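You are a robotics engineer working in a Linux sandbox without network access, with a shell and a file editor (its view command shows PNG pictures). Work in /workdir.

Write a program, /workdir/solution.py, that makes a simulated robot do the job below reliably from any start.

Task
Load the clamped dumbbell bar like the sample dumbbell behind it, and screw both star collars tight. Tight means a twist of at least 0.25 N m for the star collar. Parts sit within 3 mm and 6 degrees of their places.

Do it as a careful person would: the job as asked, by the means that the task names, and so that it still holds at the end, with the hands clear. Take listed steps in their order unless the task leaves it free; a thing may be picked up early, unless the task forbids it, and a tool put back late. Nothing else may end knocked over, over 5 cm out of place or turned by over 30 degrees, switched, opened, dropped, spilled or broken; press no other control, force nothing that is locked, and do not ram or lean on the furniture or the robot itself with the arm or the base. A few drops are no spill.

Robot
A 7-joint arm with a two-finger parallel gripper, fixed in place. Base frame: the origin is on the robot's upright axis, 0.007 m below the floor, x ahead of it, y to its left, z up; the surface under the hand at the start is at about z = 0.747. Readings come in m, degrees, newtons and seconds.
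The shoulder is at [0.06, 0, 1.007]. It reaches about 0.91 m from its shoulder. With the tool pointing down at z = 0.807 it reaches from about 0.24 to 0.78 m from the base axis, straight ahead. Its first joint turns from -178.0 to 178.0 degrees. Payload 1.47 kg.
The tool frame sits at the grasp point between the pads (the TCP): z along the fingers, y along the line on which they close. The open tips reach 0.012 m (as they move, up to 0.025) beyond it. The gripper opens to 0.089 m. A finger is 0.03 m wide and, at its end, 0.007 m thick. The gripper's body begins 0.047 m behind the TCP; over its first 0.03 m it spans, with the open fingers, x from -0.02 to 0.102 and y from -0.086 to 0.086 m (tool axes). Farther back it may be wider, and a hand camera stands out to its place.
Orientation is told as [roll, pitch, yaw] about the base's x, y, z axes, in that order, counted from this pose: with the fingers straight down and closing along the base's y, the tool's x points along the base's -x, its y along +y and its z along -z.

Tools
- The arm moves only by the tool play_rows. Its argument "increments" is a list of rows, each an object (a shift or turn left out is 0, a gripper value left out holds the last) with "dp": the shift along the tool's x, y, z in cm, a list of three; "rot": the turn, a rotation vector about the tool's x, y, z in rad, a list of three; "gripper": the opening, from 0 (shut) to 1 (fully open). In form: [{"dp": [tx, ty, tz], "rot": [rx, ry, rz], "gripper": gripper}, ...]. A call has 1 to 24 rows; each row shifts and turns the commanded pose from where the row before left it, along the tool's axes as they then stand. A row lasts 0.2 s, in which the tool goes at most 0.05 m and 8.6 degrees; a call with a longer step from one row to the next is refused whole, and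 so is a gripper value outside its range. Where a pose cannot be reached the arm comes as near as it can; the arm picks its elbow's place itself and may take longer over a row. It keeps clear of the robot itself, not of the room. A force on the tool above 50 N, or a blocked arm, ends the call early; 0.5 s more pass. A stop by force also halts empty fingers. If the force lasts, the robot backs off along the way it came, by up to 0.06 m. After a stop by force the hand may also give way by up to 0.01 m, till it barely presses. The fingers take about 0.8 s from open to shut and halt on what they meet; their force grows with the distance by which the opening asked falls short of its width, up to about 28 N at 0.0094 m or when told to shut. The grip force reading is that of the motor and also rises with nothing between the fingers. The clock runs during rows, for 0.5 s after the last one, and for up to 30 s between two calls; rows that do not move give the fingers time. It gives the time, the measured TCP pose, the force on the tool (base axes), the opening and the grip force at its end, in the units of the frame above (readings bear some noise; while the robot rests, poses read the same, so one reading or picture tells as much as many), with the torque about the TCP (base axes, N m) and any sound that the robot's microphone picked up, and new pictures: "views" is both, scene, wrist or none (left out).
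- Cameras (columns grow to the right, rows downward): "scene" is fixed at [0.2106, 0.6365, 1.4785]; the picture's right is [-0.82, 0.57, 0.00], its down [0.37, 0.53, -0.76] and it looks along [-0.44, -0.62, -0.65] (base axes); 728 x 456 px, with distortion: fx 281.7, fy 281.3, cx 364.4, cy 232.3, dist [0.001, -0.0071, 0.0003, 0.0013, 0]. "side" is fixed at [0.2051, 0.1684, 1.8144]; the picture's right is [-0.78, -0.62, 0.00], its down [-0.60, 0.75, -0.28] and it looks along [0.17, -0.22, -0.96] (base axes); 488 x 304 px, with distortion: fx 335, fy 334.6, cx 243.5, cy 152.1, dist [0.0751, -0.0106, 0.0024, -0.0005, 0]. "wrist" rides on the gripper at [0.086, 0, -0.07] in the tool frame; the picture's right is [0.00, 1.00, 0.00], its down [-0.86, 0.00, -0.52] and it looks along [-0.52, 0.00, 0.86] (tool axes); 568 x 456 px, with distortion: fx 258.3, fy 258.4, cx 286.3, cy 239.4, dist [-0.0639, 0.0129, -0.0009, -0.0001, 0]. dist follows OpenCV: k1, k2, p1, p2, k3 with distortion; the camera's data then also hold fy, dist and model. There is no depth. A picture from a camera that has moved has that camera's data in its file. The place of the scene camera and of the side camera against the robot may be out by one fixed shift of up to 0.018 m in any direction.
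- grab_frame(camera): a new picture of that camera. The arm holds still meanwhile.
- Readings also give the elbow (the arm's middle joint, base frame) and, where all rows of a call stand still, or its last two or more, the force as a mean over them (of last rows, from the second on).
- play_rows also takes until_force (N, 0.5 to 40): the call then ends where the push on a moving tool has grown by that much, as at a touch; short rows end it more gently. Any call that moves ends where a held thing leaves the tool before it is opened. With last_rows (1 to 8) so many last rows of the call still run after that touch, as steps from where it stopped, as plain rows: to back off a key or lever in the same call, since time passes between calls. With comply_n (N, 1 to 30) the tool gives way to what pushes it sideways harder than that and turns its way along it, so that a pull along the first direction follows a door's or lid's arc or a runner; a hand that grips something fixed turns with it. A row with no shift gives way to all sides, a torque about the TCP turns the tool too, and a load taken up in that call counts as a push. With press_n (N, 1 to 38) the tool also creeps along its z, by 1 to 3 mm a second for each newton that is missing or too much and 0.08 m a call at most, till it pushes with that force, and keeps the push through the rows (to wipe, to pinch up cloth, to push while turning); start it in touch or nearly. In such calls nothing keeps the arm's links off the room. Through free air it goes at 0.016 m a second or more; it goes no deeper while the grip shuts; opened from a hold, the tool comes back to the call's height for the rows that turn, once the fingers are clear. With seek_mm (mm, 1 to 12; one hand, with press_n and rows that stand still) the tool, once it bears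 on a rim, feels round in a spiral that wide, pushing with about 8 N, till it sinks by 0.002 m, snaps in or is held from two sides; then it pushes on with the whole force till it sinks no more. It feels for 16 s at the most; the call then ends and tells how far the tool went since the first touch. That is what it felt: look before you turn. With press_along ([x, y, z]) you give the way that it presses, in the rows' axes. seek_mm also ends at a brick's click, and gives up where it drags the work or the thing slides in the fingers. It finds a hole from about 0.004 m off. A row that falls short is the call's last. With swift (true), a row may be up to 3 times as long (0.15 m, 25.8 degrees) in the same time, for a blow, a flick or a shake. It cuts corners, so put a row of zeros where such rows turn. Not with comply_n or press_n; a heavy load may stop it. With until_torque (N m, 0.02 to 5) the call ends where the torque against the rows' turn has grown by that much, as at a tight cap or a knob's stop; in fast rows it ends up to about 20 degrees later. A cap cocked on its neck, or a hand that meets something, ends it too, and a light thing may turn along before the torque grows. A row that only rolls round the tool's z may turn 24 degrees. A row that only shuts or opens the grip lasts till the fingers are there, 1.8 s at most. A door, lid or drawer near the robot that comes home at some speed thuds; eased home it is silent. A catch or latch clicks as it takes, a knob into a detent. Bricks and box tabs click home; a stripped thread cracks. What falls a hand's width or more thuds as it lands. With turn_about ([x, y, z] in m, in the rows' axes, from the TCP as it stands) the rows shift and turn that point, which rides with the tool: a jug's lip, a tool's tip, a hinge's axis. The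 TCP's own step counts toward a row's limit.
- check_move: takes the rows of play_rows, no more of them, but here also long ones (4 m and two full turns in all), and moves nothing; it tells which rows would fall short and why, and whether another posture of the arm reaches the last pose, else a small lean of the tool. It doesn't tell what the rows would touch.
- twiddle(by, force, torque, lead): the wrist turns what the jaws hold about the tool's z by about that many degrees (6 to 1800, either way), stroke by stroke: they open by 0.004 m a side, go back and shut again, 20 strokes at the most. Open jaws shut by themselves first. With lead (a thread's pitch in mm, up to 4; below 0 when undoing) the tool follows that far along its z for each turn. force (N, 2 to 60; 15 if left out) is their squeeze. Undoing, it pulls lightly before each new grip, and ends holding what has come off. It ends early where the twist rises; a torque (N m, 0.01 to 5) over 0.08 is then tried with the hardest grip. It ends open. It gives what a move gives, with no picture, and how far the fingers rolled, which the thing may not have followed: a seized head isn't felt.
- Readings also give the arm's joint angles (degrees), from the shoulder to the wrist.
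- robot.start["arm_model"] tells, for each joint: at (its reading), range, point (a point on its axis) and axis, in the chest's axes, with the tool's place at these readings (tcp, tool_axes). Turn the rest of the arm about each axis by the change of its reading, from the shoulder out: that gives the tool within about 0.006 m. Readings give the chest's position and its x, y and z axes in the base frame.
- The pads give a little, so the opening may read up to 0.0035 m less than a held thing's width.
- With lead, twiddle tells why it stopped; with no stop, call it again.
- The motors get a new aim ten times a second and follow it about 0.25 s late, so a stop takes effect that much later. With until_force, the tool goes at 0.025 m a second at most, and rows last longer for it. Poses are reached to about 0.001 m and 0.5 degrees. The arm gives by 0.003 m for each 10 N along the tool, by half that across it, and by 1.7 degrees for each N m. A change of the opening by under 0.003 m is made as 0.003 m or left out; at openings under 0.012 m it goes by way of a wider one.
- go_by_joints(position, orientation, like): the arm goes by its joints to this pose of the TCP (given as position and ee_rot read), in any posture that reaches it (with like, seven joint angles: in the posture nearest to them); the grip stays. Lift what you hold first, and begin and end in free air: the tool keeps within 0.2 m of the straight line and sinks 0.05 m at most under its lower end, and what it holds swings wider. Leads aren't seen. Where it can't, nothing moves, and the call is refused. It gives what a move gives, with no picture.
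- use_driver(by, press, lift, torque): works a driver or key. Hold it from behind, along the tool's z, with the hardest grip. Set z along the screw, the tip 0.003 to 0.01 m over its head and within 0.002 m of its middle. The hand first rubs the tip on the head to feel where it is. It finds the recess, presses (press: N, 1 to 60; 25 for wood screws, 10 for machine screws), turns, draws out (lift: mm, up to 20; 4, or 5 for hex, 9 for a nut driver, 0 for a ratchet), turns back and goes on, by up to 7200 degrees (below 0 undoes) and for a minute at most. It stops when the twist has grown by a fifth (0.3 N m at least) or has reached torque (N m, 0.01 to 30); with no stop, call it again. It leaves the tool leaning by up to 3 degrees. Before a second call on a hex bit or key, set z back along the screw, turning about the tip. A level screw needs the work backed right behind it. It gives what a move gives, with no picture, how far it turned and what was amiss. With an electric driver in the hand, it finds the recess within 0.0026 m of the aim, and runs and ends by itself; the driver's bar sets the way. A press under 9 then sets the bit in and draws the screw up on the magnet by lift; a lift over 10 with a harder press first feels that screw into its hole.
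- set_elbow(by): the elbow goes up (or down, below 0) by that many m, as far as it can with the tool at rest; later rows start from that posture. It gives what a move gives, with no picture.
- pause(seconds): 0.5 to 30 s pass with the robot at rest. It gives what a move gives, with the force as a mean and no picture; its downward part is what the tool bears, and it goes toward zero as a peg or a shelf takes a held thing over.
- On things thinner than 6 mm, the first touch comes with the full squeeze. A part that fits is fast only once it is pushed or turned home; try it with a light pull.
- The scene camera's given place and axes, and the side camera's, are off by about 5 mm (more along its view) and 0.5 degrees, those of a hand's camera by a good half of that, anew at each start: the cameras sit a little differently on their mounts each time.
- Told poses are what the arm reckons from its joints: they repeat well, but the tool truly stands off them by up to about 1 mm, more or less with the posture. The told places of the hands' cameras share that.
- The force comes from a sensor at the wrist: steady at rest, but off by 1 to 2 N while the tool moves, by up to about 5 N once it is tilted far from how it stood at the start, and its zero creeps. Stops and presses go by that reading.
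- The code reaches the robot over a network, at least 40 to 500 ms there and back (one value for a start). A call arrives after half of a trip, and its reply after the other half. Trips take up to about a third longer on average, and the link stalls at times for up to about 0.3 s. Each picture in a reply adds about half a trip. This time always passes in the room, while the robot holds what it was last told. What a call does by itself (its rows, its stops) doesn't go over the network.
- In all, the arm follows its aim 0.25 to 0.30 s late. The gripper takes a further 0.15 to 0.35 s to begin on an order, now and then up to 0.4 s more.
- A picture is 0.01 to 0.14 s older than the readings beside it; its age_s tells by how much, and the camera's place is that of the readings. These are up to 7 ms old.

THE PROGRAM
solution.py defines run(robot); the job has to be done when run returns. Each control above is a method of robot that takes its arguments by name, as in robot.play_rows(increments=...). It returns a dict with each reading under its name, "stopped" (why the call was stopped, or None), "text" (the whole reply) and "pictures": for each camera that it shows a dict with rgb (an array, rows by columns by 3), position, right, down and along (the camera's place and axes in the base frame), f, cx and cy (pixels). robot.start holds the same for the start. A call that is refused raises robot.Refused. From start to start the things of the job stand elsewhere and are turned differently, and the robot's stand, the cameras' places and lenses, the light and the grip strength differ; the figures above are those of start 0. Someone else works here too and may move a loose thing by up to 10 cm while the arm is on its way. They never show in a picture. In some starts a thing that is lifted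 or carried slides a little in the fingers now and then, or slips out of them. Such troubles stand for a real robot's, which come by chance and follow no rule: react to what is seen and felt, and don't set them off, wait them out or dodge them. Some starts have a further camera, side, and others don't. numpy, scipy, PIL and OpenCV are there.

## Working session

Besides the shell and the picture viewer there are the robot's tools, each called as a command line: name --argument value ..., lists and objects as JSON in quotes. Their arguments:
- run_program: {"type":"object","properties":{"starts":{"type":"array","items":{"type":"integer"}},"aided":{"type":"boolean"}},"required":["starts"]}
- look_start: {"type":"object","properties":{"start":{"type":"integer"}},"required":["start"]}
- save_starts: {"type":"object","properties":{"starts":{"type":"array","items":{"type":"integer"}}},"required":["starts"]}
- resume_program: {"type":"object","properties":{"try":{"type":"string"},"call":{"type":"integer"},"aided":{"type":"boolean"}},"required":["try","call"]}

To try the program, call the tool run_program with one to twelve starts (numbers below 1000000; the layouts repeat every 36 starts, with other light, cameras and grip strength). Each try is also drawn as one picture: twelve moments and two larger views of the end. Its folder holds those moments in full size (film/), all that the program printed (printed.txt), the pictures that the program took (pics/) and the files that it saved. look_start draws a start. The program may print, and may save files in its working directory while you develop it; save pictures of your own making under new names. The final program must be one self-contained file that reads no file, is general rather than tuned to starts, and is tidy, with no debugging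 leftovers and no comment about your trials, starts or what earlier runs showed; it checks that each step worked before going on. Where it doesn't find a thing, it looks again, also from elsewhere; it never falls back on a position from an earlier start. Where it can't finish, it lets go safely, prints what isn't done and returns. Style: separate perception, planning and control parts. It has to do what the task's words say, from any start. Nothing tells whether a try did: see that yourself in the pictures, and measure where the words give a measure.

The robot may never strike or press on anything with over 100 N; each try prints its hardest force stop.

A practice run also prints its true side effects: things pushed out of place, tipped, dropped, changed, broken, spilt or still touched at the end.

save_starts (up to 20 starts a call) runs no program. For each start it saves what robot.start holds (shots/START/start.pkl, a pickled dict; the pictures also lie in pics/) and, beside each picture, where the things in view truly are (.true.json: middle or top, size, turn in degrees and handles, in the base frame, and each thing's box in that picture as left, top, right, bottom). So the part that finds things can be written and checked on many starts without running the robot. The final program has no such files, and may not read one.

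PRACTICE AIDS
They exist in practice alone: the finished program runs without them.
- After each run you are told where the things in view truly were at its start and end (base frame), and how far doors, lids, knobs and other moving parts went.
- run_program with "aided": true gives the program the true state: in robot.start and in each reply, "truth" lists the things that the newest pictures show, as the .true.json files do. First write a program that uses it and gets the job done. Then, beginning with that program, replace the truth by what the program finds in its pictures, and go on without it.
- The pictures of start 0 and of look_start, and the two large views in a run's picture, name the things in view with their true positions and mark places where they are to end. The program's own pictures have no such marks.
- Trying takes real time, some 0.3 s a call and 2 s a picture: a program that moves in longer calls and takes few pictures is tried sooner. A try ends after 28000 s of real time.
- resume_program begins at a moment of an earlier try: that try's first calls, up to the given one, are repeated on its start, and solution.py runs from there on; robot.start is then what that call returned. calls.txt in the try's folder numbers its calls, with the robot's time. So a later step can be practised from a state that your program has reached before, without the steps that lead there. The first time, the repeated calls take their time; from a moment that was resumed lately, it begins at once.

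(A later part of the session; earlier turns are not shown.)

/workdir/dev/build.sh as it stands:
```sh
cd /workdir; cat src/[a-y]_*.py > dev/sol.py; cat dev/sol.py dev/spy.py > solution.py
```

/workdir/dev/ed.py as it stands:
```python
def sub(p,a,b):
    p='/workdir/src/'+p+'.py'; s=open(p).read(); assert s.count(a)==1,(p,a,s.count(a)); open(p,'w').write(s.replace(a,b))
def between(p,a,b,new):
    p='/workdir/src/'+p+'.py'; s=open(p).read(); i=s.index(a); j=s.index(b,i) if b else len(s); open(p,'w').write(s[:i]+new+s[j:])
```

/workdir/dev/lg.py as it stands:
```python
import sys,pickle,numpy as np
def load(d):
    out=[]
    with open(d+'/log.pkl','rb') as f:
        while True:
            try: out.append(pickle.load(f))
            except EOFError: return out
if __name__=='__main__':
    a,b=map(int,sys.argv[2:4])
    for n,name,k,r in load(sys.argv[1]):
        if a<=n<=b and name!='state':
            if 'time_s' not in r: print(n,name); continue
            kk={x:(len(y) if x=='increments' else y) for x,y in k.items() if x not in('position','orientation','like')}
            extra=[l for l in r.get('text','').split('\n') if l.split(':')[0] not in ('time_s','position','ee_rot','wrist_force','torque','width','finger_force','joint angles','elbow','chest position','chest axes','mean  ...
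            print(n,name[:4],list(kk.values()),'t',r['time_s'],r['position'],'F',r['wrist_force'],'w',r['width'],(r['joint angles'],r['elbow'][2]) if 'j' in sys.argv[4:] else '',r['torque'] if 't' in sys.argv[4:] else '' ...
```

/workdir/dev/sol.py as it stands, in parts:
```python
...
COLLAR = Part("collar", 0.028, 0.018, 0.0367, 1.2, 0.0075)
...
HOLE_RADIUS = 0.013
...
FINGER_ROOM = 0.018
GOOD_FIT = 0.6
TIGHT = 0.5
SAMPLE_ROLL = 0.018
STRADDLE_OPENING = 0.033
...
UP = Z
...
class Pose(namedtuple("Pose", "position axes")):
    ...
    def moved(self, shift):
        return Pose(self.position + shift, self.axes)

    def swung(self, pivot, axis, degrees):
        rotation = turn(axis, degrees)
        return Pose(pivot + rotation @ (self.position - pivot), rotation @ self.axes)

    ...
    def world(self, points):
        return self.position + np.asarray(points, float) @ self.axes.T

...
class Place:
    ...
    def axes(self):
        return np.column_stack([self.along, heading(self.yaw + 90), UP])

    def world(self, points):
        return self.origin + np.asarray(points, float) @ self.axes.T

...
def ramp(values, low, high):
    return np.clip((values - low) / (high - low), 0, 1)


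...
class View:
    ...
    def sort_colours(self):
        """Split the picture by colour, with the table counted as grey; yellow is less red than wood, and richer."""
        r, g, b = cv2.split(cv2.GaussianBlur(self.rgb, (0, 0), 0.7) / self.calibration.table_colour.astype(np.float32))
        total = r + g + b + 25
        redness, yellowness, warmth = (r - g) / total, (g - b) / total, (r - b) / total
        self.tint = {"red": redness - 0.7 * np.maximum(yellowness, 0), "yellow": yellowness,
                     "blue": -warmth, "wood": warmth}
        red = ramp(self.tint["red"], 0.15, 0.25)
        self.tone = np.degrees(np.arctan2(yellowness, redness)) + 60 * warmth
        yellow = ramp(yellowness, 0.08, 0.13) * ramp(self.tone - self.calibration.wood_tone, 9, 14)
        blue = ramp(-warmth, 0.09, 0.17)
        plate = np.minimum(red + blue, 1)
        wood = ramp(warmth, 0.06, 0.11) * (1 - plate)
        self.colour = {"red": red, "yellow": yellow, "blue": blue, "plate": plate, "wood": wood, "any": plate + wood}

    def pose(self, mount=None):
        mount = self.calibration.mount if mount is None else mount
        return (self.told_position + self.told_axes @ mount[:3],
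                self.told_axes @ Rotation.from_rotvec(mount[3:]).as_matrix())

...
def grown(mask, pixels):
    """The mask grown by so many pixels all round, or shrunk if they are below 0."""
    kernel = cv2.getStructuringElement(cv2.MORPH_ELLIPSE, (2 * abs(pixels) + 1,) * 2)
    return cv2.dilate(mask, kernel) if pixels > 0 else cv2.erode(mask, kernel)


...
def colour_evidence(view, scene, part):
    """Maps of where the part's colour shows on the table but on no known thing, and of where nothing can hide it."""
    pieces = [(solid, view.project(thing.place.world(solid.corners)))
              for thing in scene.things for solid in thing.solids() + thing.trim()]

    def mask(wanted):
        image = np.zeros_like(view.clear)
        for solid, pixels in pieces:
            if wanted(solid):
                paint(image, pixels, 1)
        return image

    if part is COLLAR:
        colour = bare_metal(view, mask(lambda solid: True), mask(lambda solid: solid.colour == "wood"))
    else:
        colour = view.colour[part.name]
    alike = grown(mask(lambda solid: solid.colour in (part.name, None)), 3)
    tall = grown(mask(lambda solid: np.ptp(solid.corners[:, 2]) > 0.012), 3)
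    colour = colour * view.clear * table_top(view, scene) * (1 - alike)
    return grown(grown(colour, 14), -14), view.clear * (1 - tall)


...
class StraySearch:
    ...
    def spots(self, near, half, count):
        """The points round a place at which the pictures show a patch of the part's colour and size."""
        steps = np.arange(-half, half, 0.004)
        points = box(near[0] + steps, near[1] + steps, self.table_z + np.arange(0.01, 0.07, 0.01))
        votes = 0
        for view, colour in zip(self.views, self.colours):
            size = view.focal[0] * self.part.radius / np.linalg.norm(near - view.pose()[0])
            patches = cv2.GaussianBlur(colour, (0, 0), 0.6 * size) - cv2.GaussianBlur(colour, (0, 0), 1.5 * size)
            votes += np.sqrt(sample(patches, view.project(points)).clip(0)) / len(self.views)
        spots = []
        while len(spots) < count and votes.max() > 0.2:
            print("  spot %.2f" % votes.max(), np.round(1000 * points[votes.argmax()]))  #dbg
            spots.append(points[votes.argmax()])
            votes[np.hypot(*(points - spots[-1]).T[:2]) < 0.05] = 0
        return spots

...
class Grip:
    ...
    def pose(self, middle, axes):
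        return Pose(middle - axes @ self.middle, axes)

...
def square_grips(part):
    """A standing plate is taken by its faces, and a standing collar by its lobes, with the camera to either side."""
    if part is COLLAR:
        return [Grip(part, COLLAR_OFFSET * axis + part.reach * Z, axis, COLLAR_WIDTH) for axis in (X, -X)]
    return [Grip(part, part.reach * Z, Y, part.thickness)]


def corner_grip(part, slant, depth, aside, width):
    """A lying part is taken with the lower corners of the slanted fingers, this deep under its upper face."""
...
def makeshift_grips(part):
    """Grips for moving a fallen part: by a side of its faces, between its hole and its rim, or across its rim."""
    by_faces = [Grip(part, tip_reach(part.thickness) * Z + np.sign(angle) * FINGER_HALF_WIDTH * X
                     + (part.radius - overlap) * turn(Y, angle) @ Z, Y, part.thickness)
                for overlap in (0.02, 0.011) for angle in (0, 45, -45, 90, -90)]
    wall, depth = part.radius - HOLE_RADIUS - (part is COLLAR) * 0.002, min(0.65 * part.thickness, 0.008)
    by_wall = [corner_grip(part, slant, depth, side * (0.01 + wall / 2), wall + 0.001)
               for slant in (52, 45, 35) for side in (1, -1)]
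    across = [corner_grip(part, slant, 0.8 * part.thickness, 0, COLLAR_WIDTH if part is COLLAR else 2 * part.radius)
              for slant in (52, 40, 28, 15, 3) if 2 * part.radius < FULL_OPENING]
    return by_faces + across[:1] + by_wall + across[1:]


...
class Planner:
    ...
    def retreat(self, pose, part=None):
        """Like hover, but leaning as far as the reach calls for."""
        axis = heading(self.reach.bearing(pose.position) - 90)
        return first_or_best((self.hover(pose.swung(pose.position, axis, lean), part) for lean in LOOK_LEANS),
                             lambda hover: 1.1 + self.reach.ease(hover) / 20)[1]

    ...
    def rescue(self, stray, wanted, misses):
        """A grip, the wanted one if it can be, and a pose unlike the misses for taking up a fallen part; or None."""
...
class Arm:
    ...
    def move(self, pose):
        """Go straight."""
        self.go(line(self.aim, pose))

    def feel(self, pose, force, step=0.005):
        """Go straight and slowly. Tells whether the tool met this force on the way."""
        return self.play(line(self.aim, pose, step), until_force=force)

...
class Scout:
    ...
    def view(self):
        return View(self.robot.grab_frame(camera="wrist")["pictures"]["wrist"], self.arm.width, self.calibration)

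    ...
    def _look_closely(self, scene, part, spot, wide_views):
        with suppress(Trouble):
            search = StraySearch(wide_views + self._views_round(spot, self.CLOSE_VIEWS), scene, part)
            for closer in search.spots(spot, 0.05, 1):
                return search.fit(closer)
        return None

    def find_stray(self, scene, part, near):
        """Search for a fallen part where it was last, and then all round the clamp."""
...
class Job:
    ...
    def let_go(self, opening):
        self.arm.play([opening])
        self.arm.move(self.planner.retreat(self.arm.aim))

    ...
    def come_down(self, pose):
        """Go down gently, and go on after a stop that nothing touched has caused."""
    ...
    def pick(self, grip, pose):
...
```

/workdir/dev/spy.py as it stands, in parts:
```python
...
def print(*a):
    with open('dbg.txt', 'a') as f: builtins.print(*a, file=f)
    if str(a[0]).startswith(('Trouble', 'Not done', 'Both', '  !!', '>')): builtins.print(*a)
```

```bash
cd /workdir && cat > tmp/e.py <<'E'
from ed import *
sub('b_percept','ramp(self.tone - self.calibration.wood_tone, 9, 14)','ramp(self.tone - (self.calibration.wood_tone + YELLOW_TONE) / 2, -3, 2)')
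sub('a_head','GOOD_FIT = 0.6\n','GOOD_FIT = 0.6\nYELLOW_TONE = 80\n')
sub('d_stray','colour = view.colour[part.name]','colour = grown(grown(view.colour[part.name], -1), 1)')
sub('d_stray','''        spots = []
        while len''','''        spots, votes = [], votes * (1 - np.linalg.norm(points - near, axis=1))
        while len''')
sub('n_plan','return by_faces + across[:1] + by_wall + across[1:]','return by_faces + across + by_wall')
E
dev/py tmp/e.py; cat > tmp/wall.txt <<'E'
part=PART; near=scene.clamp.place.world(NEAR)
for depth,slant in TRIALS:
    depth/=1000
    stray=scout._look_closely(scene,part,near,[]) or scout.find_stray(scene,part,near)
    near=stray.middle
    wall=part.radius-HOLE_RADIUS-(part is COLLAR)*0.002
    globals()['makeshift_grips']=lambda part:[corner_grip(part,slant,depth,side*(0.01+wall/2),wall+0.001) for side in (1,-1)]
    res=planner.rescue(stray,square_grips(part)[0],[])
    if not res: print('> no plan',stray); break
    g,p=res; stage='pick'; w=0
    try:
        job.pick(g,p); w=arm.width; stage='lift'
        up=planner.retreat(arm.aim,part); arm.feel(up,17); stage='turn'
        mid=p.moved(0.14*UP); arm.move(mid)
        arm.move(mid.swung(mid.position,np.cross(UP,p.axes[:,2]),70)); arm.move(mid); stage='lay'
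        job.come_down(p.moved(0.012*UP)); arm.feel(p.moved(-0.004*UP),6,0.001); stage='ok %.1f'%(1000*(arm.pose.position-p.position)[2])
    except Trouble as t: stage+=' FAIL '+str(t)[:30]
    print('>',depth,slant,'w %.1f'%(1000*w),stage)
    job.let_go(g.opening)
E
dev/py dev/resume.py runs/034_start168 150 "PART=RED; NEAR=(-0.313,-0.004,0.005); TRIALS=[(d,s) for s in (52,45,52) for d in (3.5,5,7,9.5)]
$(cat tmp/wall.txt)"
```

```text
(no output)
```

resume_program --try "034_start168" --call 150 --aided true

```text
start 168: the program ran to its end; ended at 553 s after 70 calls; force stops 0; side effects: none; picture: runs/035_start168/film.png
truly, at the start (base frame, m): red weight plate middle [0.206, 0.511, 0.793], turned 34.0 degrees; red weight plate middle [0.132, 0.62, 0.793], turned 34.0 degrees; blue weight plate middle [0.256, 0.438, 0.783], turned 34.0 degrees; blue weight plate middle [0.156, 0.584, 0.783], turned 34.0 degrees; yellow weight plate middle [0.231, 0.475, 0.775], turned 34.0 degrees; red weight plate middle [0.415, 0.325, 0.793], turned 46.0 degrees; red weight plate middle [0.509, 0.233, 0.793], turned 46.0 degrees; blue weight plate middle [0.383, 0.356, 0.783], turned 46.0 degrees; blue weight plate middle [0.478, 0.264, 0.783], turned 46.0 degrees; yellow weight plate middle [0.541, 0.202, 0.775], turned 46.0 degrees; star collar middle [0.181, 0.547, 0.774], turned -55.0 degrees; star collar middle [0.446, 0.294, 0.774], turned -43.0 degrees; slotted plate holder middle [0.462, 0.279, 0.751], turned -44.0 degrees; sample dumbbell middle [0.58, 0.533, 0.785], turned -44.0 degrees
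truly, at the end (base frame, m): red weight plate middle [0.577, 0.256, 0.743], turned -14.0 degrees; red weight plate middle [0.132, 0.62, 0.794], turned 34.0 degrees; blue weight plate middle [0.258, 0.435, 0.783], turned 80.0 degrees; blue weight plate middle [0.156, 0.584, 0.783], turned 34.0 degrees; yellow weight plate middle [0.238, 0.456, 0.771], turned 98.0 degrees; red weight plate middle [0.409, 0.324, 0.794], turned 39.0 degrees; red weight plate middle [0.49, 0.219, 0.794], turned 39.0 degrees; blue weight plate middle [0.379, 0.356, 0.783], turned 38.0 degrees; blue weight plate middle [0.461, 0.253, 0.783], turned 38.0 degrees; yellow weight plate middle [0.518, 0.186, 0.775], turned 38.0 degrees; star collar middle [0.178, 0.546, 0.774], turned 34.0 degrees; star collar middle [0.43, 0.285, 0.774], turned 39.0 degrees; slotted plate holder middle [0.447, 0.27, 0.751], turned -52.0 degrees; sample dumbbell middle [0.58, 0.533, 0.785], turned -44.0 degrees; sample sign middle [0.626, 0.714, 0.819], turned -41.0 degrees
  !! call 166 t 417.7 stopped in row 4: the held thing left the tool; the commanded pose is now the measured one {}
> 0.0035 52 w 34.9 lift FAIL the part has slipped out of th
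  !! call 186 t 471.2 stopped in row 4: the held thing left the tool; the commanded pose is now the measured one {}
> 0.005 52 w 34.6 lift FAIL the part has slipped out of th
  !! call 207 t 526.6 stopped in row 5: the held thing left the tool; the commanded pose is now the measured one {}
> 0.007 52 w 35.2 lift FAIL the part has slipped out of th
> no plan Stray(part=Part(name='red', radius=0.047, thickness=0.011, stand=0.0555, weight=4.9, reach=0.045), middle=array([0.5772, 0.2558, 0.7444]), axis=array([0., 0., 1.]))
```

```bash
cd /workdir && sh dev/build.sh && wc -l src/*.py && cat dev/build.sh && cat src/a_head.py src/b_percept.py
```

```text
  199 src/a_head.py
  142 src/b_percept.py
  302 src/c_fit.py
  174 src/d_stray.py
  121 src/m_plan.py
  346 src/n_plan.py
  190 src/p_arm.py
  167 src/q_scout.py
  307 src/r_job.py
    8 src/y_run.py
 1956 total
cd /workdir; cat src/[a-y]_*.py > dev/sol.py; cat dev/sol.py dev/spy.py > solution.py
"""Load the clamped dumbbell bar like the sample and screw both star collars tight.

Lengths are in m, forces in N, torques in N m and angles in degrees, all in the base frame.
"""
from collections import namedtuple
from contextlib import contextmanager, suppress
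from dataclasses import dataclass, field, replace
from functools import lru_cache
from itertools import groupby, product

import cv2
import numpy as np
from scipy.ndimage import map_coordinates
from scipy.optimize import least_squares
from scipy.spatial import ConvexHull
from scipy.spatial.transform import Rotation

# ======================================================================================
# Shapes of the things and of the hand
# ======================================================================================

# stand: height of the middle over the table while in the holder.
# reach: distance of the TCP from the middle while the part is held.
Part = namedtuple("Part", "name radius thickness stand weight reach")
RED = Part("red", 0.047, 0.011, 0.0555, 4.9, 0.045)
BLUE = Part("blue", 0.036, 0.009, 0.045, 2.45, 0.042)
YELLOW = Part("yellow", 0.028, 0.008, 0.037, 1.2, 0.0415)
COLLAR = Part("collar", 0.028, 0.018, 0.0367, 1.2, 0.0075)
PLATES = (RED, BLUE, YELLOW)
BEVEL = 0.001
HOLE_RADIUS = 0.013
LOBE_HEIGHT = 0.0068

SLOTS = (np.arange(6) - 2.5) * 0.044
HOLDER_HALF = (0.132, 0.0455)
HOLDER_BOARD = 0.008
HOLDER_WALLS = 0.028

BAR_HEIGHT = 0.095
BAR_RADIUS = 0.0125
BAR_SHOULDER = 0.070
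BAR_TIP = 0.144
THREAD_START = 0.136
THREAD_PITCH = 0.006
CLAMP_FOOT = (0.055, 0.050, 0.008)
CLAMP_HEAD = (0.024, 0.031, 0.120)
CLAMP_NECK = 0.072
CLAMP_BEVEL = 0.002
GRIP_RADIUS = 0.0145
BAR_SECTIONS = ((0.026, 0.062, GRIP_RADIUS), (0.062, BAR_SHOULDER, 0.022), (BAR_SHOULDER, BAR_TIP, BAR_RADIUS))

ROUGH_TABLE_Z = 0.742

CAMERA_IN_TOOL = np.array([0.0855, -0.001, -0.0707])
CAMERA_PITCH = 31.1
RIM_HALO = 0.0007
SIGHT_ABOVE_MIDDLE = 8
FULL_OPENING = 0.0888
# Half width, inner and outer distance from the pad, least and greatest distance from the tip.
FINGER_SECTIONS = ((0.015, 0.0, 0.007, 0.0, 0.038), (0.008, 0.0, 0.014, 0.010, 0.038),
                   (0.018, 0.003, 0.026, 0.038, 0.055), (0.018, 0.003, 0.042, 0.052, 0.085))
PALM = ((-0.02, 0.02), (-0.05, 0.05), (-0.077, -0.047))
HOUSING = ((-0.055, 0.04), (-0.065, 0.065), (-0.16, -0.077))
CAMERA_BOX = ((0.02, 0.11), (-0.04, 0.04), (-0.11, -0.06))
WRIST = ((-0.045, 0.045), (-0.045, 0.045), (-0.30, -0.16))

FINGER_HALF_WIDTH = FINGER_SECTIONS[0][0]

CARRY_HEIGHT = 0.16
WRIST_HEIGHT = 0.19
STAND_OFF = 0.006
FINGER_ROOM = 0.018
GOOD_FIT = 0.6
YELLOW_TONE = 80
TIGHT = 0.5
SAMPLE_ROLL = 0.018
STRADDLE_OPENING = 0.033
COLLAR_WIDTH = 0.053
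COLLAR_OPENING = 0.064
COLLAR_OFFSET = 0.008
LOBE_ANGLE = 60
LOOK_LEANS = (0, 8, -8, 16, -16, 24, -24, 32)
WORK_LEANS = sorted(range(-36, 37, 6), key=abs)
ALL_LEANS = sorted(range(-180, 180, 10), key=abs)

X, Y, Z = np.eye(3)
UP = Z
TOOL_AT_ZERO = np.diag([-1.0, 1.0, -1.0])


class Trouble(Exception):
    """A step did not work."""


def unit(vector):
    vector = np.asarray(vector, float)
    return vector / np.linalg.norm(vector, axis=-1, keepdims=True)


def turn(axis, degrees):
    return Rotation.from_rotvec(unit(axis) * np.radians(degrees)).as_matrix()


def frame(first, second):
    """Axes, as columns, of which one runs along first and the next as near as may be along second."""
    third = unit(np.cross(first, second))
    return np.column_stack([first, np.cross(third, first), third])


def heading(degrees):
    return np.array([np.cos(np.radians(degrees)), np.sin(np.radians(degrees)), 0.0])


def yaw_of(vector):
    return float(np.degrees(np.arctan2(vector[1], vector[0])))


def tip_reach(width):
    """How far the finger tips stand beyond the TCP at this opening."""
    return np.sqrt(0.055 ** 2 - (width / 2 - 0.009) ** 2) - 0.030


def frame_length(part):
    return 1.6 * part.radius + 0.012


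def finger_blocks(width):
    """The x, y and z ranges, in the tool's axes, of the blades, ribs and links of both fingers."""
    pad, tip = width / 2, tip_reach(width)
    return [((-half, half), (side * (pad + inner), side * (pad + outer)), (tip - root, tip - end))
            for side in (-1, 1) for half, inner, outer, end, root in FINGER_SECTIONS]


def box(xs, ys, zs):
    return np.array(list(product(xs, ys, zs)), float)


def block(half_x, half_y, bottom, top, bevel=0.0):
    """Corners of an upright block with bevelled edges."""
    sizes = np.array([half_x, half_y, (top - bottom) / 2]) - bevel * (1 - np.eye(3))
    return np.vstack([box(*np.outer(size, (-1, 1))) for size in sizes]) + (top + bottom) / 2 * UP


def ring(x, radius, height, angles):
    """Points on a circle round an axis along x; the angles count from the top."""
    angles = np.radians(angles)
    return np.c_[np.full(len(angles), x), radius * np.sin(angles), height + radius * np.cos(angles)]


def disc(x0, x1, radius, height):
    """Corners of a cylinder with bevelled edges that lies along x."""
    x0, x1 = sorted((x0, x1))
    return np.vstack([ring(x, r, height, np.arange(0, 360, 7.5)) for x, r in
                      ((x0, radius - BEVEL), (x0 + BEVEL, radius), (x1 - BEVEL, radius), (x1, radius - BEVEL))])


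class Pose(namedtuple("Pose", "position axes")):
    """Where the TCP is, and the tool's axes as columns."""

    def moved(self, shift):
        return Pose(self.position + shift, self.axes)

    def swung(self, pivot, axis, degrees):
        rotation = turn(axis, degrees)
        return Pose(pivot + rotation @ (self.position - pivot), rotation @ self.axes)

    def at_height(self, z):
        return self.moved((z - self.position[2]) * UP)

    def world(self, points):
        return self.position + np.asarray(points, float) @ self.axes.T

    def local(self, points):
        return (np.asarray(points, float) - self.position) @ self.axes


@dataclass
class Place:
    """Where a thing stands on the table; its own x runs along its length."""
    origin: np.ndarray
    yaw: float

    @property
    def along(self):
        return heading(self.yaw)

    @property
    def axes(self):
        return np.column_stack([self.along, heading(self.yaw + 90), UP])

    def world(self, points):
        return self.origin + np.asarray(points, float) @ self.axes.T

    def local(self, points):
        return (np.asarray(points, float) - self.origin) @ self.axes

    def shifted(self, change):
        return Place(self.origin + change[:3], self.yaw + np.degrees(change[3]))


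# ======================================================================================
# Perception
# ======================================================================================

def ramp(values, low, high):
    return np.clip((values - low) / (high - low), 0, 1)


def hull(pixels):
    """Indices of the corners of the outline round these pixels."""
    return cv2.convexHull(pixels.astype(np.float32), returnPoints=False).ravel()


def paint(image, pixels, value):
    outline = np.clip(pixels[hull(pixels)], -4000, 4000)
    cv2.fillConvexPoly(image, np.round(outline * 16).astype(np.int32), value, shift=4)


def sample(image, pixels):
    return map_coordinates(image, [pixels[..., 1], pixels[..., 0]], order=1, cval=0.0)


@dataclass
class Calibration:
    """What has been learnt about the wrist camera: its error on the mount and how it shows table and wood."""
    mount: np.ndarray = field(default_factory=lambda: np.zeros(6))
    table_colour: np.ndarray = field(default_factory=lambda: np.ones(3))
    wood_tone: float = 43.0


class View:
    """An undistorted wrist picture with its camera's pose and a 0..1 map for each colour."""

    def __init__(self, picture, width, calibration):
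        self.calibration = calibration
        self.focal = np.array([picture["f"], picture.get("fy", picture["f"])])
        self.middle = np.array([picture["cx"], picture["cy"]])
        matrix = np.vstack([np.c_[np.diag(self.focal), self.middle], [0, 0, 1]])
        self.rgb = cv2.undistort(np.asarray(picture["rgb"], np.float32), matrix,
                                 np.asarray(picture.get("dist", np.zeros(5)), float))
        self.told_position = np.asarray(picture["position"], float)
        self.told_axes = np.column_stack([picture["right"], picture["down"], picture["along"]])
        self.clear = self._clear_of_hand(width)
        self.sort_colours()

    def _clear_of_hand(self, width):
        sin, cos = np.sin(np.radians(CAMERA_PITCH)), np.cos(np.radians(CAMERA_PITCH))
        camera_axes = np.array([[0, 1, 0], [-cos, 0, -sin], [-sin, 0, cos]]).T
        solids = [box(*ranges) for ranges in finger_blocks(width)] + [box((-0.02, 0.03), (-0.06, 0.06), (-0.047,))]
        clear = np.zeros(self.rgb.shape[:2], np.float32)
        clear[3:-3, 3:-3] = 1
        for solid in solids:
            seen = (solid - CAMERA_IN_TOOL) @ camera_axes
            paint(clear, self.middle + self.focal * seen[:, :2] / seen[:, 2:], 0)
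        return cv2.erode(clear, np.ones((9, 9), np.uint8))

    def sort_colours(self):
        """Split the picture by colour, with the table counted as grey; yellow is less red than wood, and richer."""
        r, g, b = cv2.split(cv2.GaussianBlur(self.rgb, (0, 0), 0.7) / self.calibration.table_colour.astype(np.float32))
        total = r + g + b + 25
        redness, yellowness, warmth = (r - g) / total, (g - b) / total, (r - b) / total
        self.tint = {"red": redness - 0.7 * np.maximum(yellowness, 0), "yellow": yellowness,
                     "blue": -warmth, "wood": warmth}
        red = ramp(self.tint["red"], 0.15, 0.25)
        self.tone = np.degrees(np.arctan2(yellowness, redness)) + 60 * warmth
        yellow = ramp(yellowness, 0.08, 0.13) * ramp(self.tone - (self.calibration.wood_tone + YELLOW_TONE) / 2, -3, 2)
        blue = ramp(-warmth, 0.09, 0.17)
        plate = np.minimum(red + blue, 1)
        wood = ramp(warmth, 0.06, 0.11) * (1 - plate)
        self.colour = {"red": red, "yellow": yellow, "blue": blue, "plate": plate, "wood": wood, "any": plate + wood}

    def pose(self, mount=None):
        mount = self.calibration.mount if mount is None else mount
        return (self.told_position + self.told_axes @ mount[:3],
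                self.told_axes @ Rotation.from_rotvec(mount[3:]).as_matrix())

    def project(self, points, mount=None):
        position, axes = self.pose(mount)
        seen = (points - position) @ axes
        return self.middle + self.focal * seen[..., :2] / np.maximum(seen[..., 2:], 1e-3)


class Search:
    """Slides and turns a pattern of coloured points over a square patch of the table."""

    def __init__(self, views, middle, half, cell):
        self.views, self.cell, self.table_z = views, cell, middle[2]
        self.margin = int(0.18 / cell)
        steps = np.arange(-int(half / cell) - self.margin, int(half / cell) + self.margin + 1) * cell
        self.x, self.y = np.meshgrid(middle[0] + steps, middle[1] + steps, indexing="ij")
        self.size = len(steps) - 2 * self.margin
        self.layers = {}

    def _layer(self, colour, level):
        if (colour, level) not in self.layers:
            points = np.dstack([self.x, self.y, np.full_like(self.x, self.table_z + level * self.cell)])
            votes, seen = 0.0, 0.0
            for view in self.views:
                pixels = view.project(points).astype(np.float32)
                clear = cv2.remap(view.clear, pixels, None, cv2.INTER_LINEAR)
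                votes = votes + clear * cv2.remap(view.colour[colour], pixels, None, cv2.INTER_LINEAR)
                seen = seen + clear
            self.layers[colour, level] = (votes + 0.003) / (seen + 0.01)
        return self.layers[colour, level]

    def share(self, colour, points, yaw):
        """For each cell, the share of the points that show this colour if the thing stands there."""
        cells = np.round(Place(np.zeros(3), yaw).world(points) / self.cell).astype(int)
        total = np.zeros((self.size, self.size), np.float32)
        for i, j, level in cells + (self.margin, self.margin, 0):
            total += self._layer(colour, level)[i:i + self.size, j:j + self.size]
        return total / len(cells)

    def best(self, pattern, yaws, count=1, apart=0.12):
        """The best places, with their scores; pattern(search, yaw) scores all cells."""
        scores = np.array([pattern(self, yaw) for yaw in yaws])
        top, which = scores.max(0), scores.argmax(0)
        inner = slice(self.margin, -self.margin)
        x, y = self.x[inner, inner], self.y[inner, inner]
        found = []
        for _ in range(count):
            cell = np.unravel_index(top.argmax(), top.shape)
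            found.append((float(top[cell]), Place(np.array([x[cell], y[cell], self.table_z]), yaws[which[cell]])))
            top[np.hypot(x - x[cell], y - y[cell]) < apart] = -np.inf
        return found


def rim_of_rectangle(half_x, half_y, height, count=5):
    steps = np.linspace(-1, 1, count)
    return np.vstack([box(steps * half_x, (-half_y, half_y), (height,)),
                      box((-half_x, half_x), steps[1:-1] * half_y, (height,))])


def clamp_pattern(search, yaw):
    foot_x, foot_y, foot_z = CLAMP_FOOT
    head_x, head_y, head_z = CLAMP_HEAD
    bar = box((-0.055, -0.045, -0.035, 0.035, 0.045, 0.055), (-0.007, 0.007), (BAR_HEIGHT,))
    return (0.6 * search.share("blue", rim_of_rectangle(foot_x - 0.004, foot_y - 0.004, foot_z), yaw)
            + 0.4 * search.share("blue", rim_of_rectangle(head_x - 0.005, head_y - 0.005, head_z, 4), yaw)
            - 0.7 * search.share("blue", rim_of_rectangle(foot_x + 0.008, foot_y + 0.008, foot_z), yaw)
            - 0.3 * search.share("blue", bar, yaw))
```

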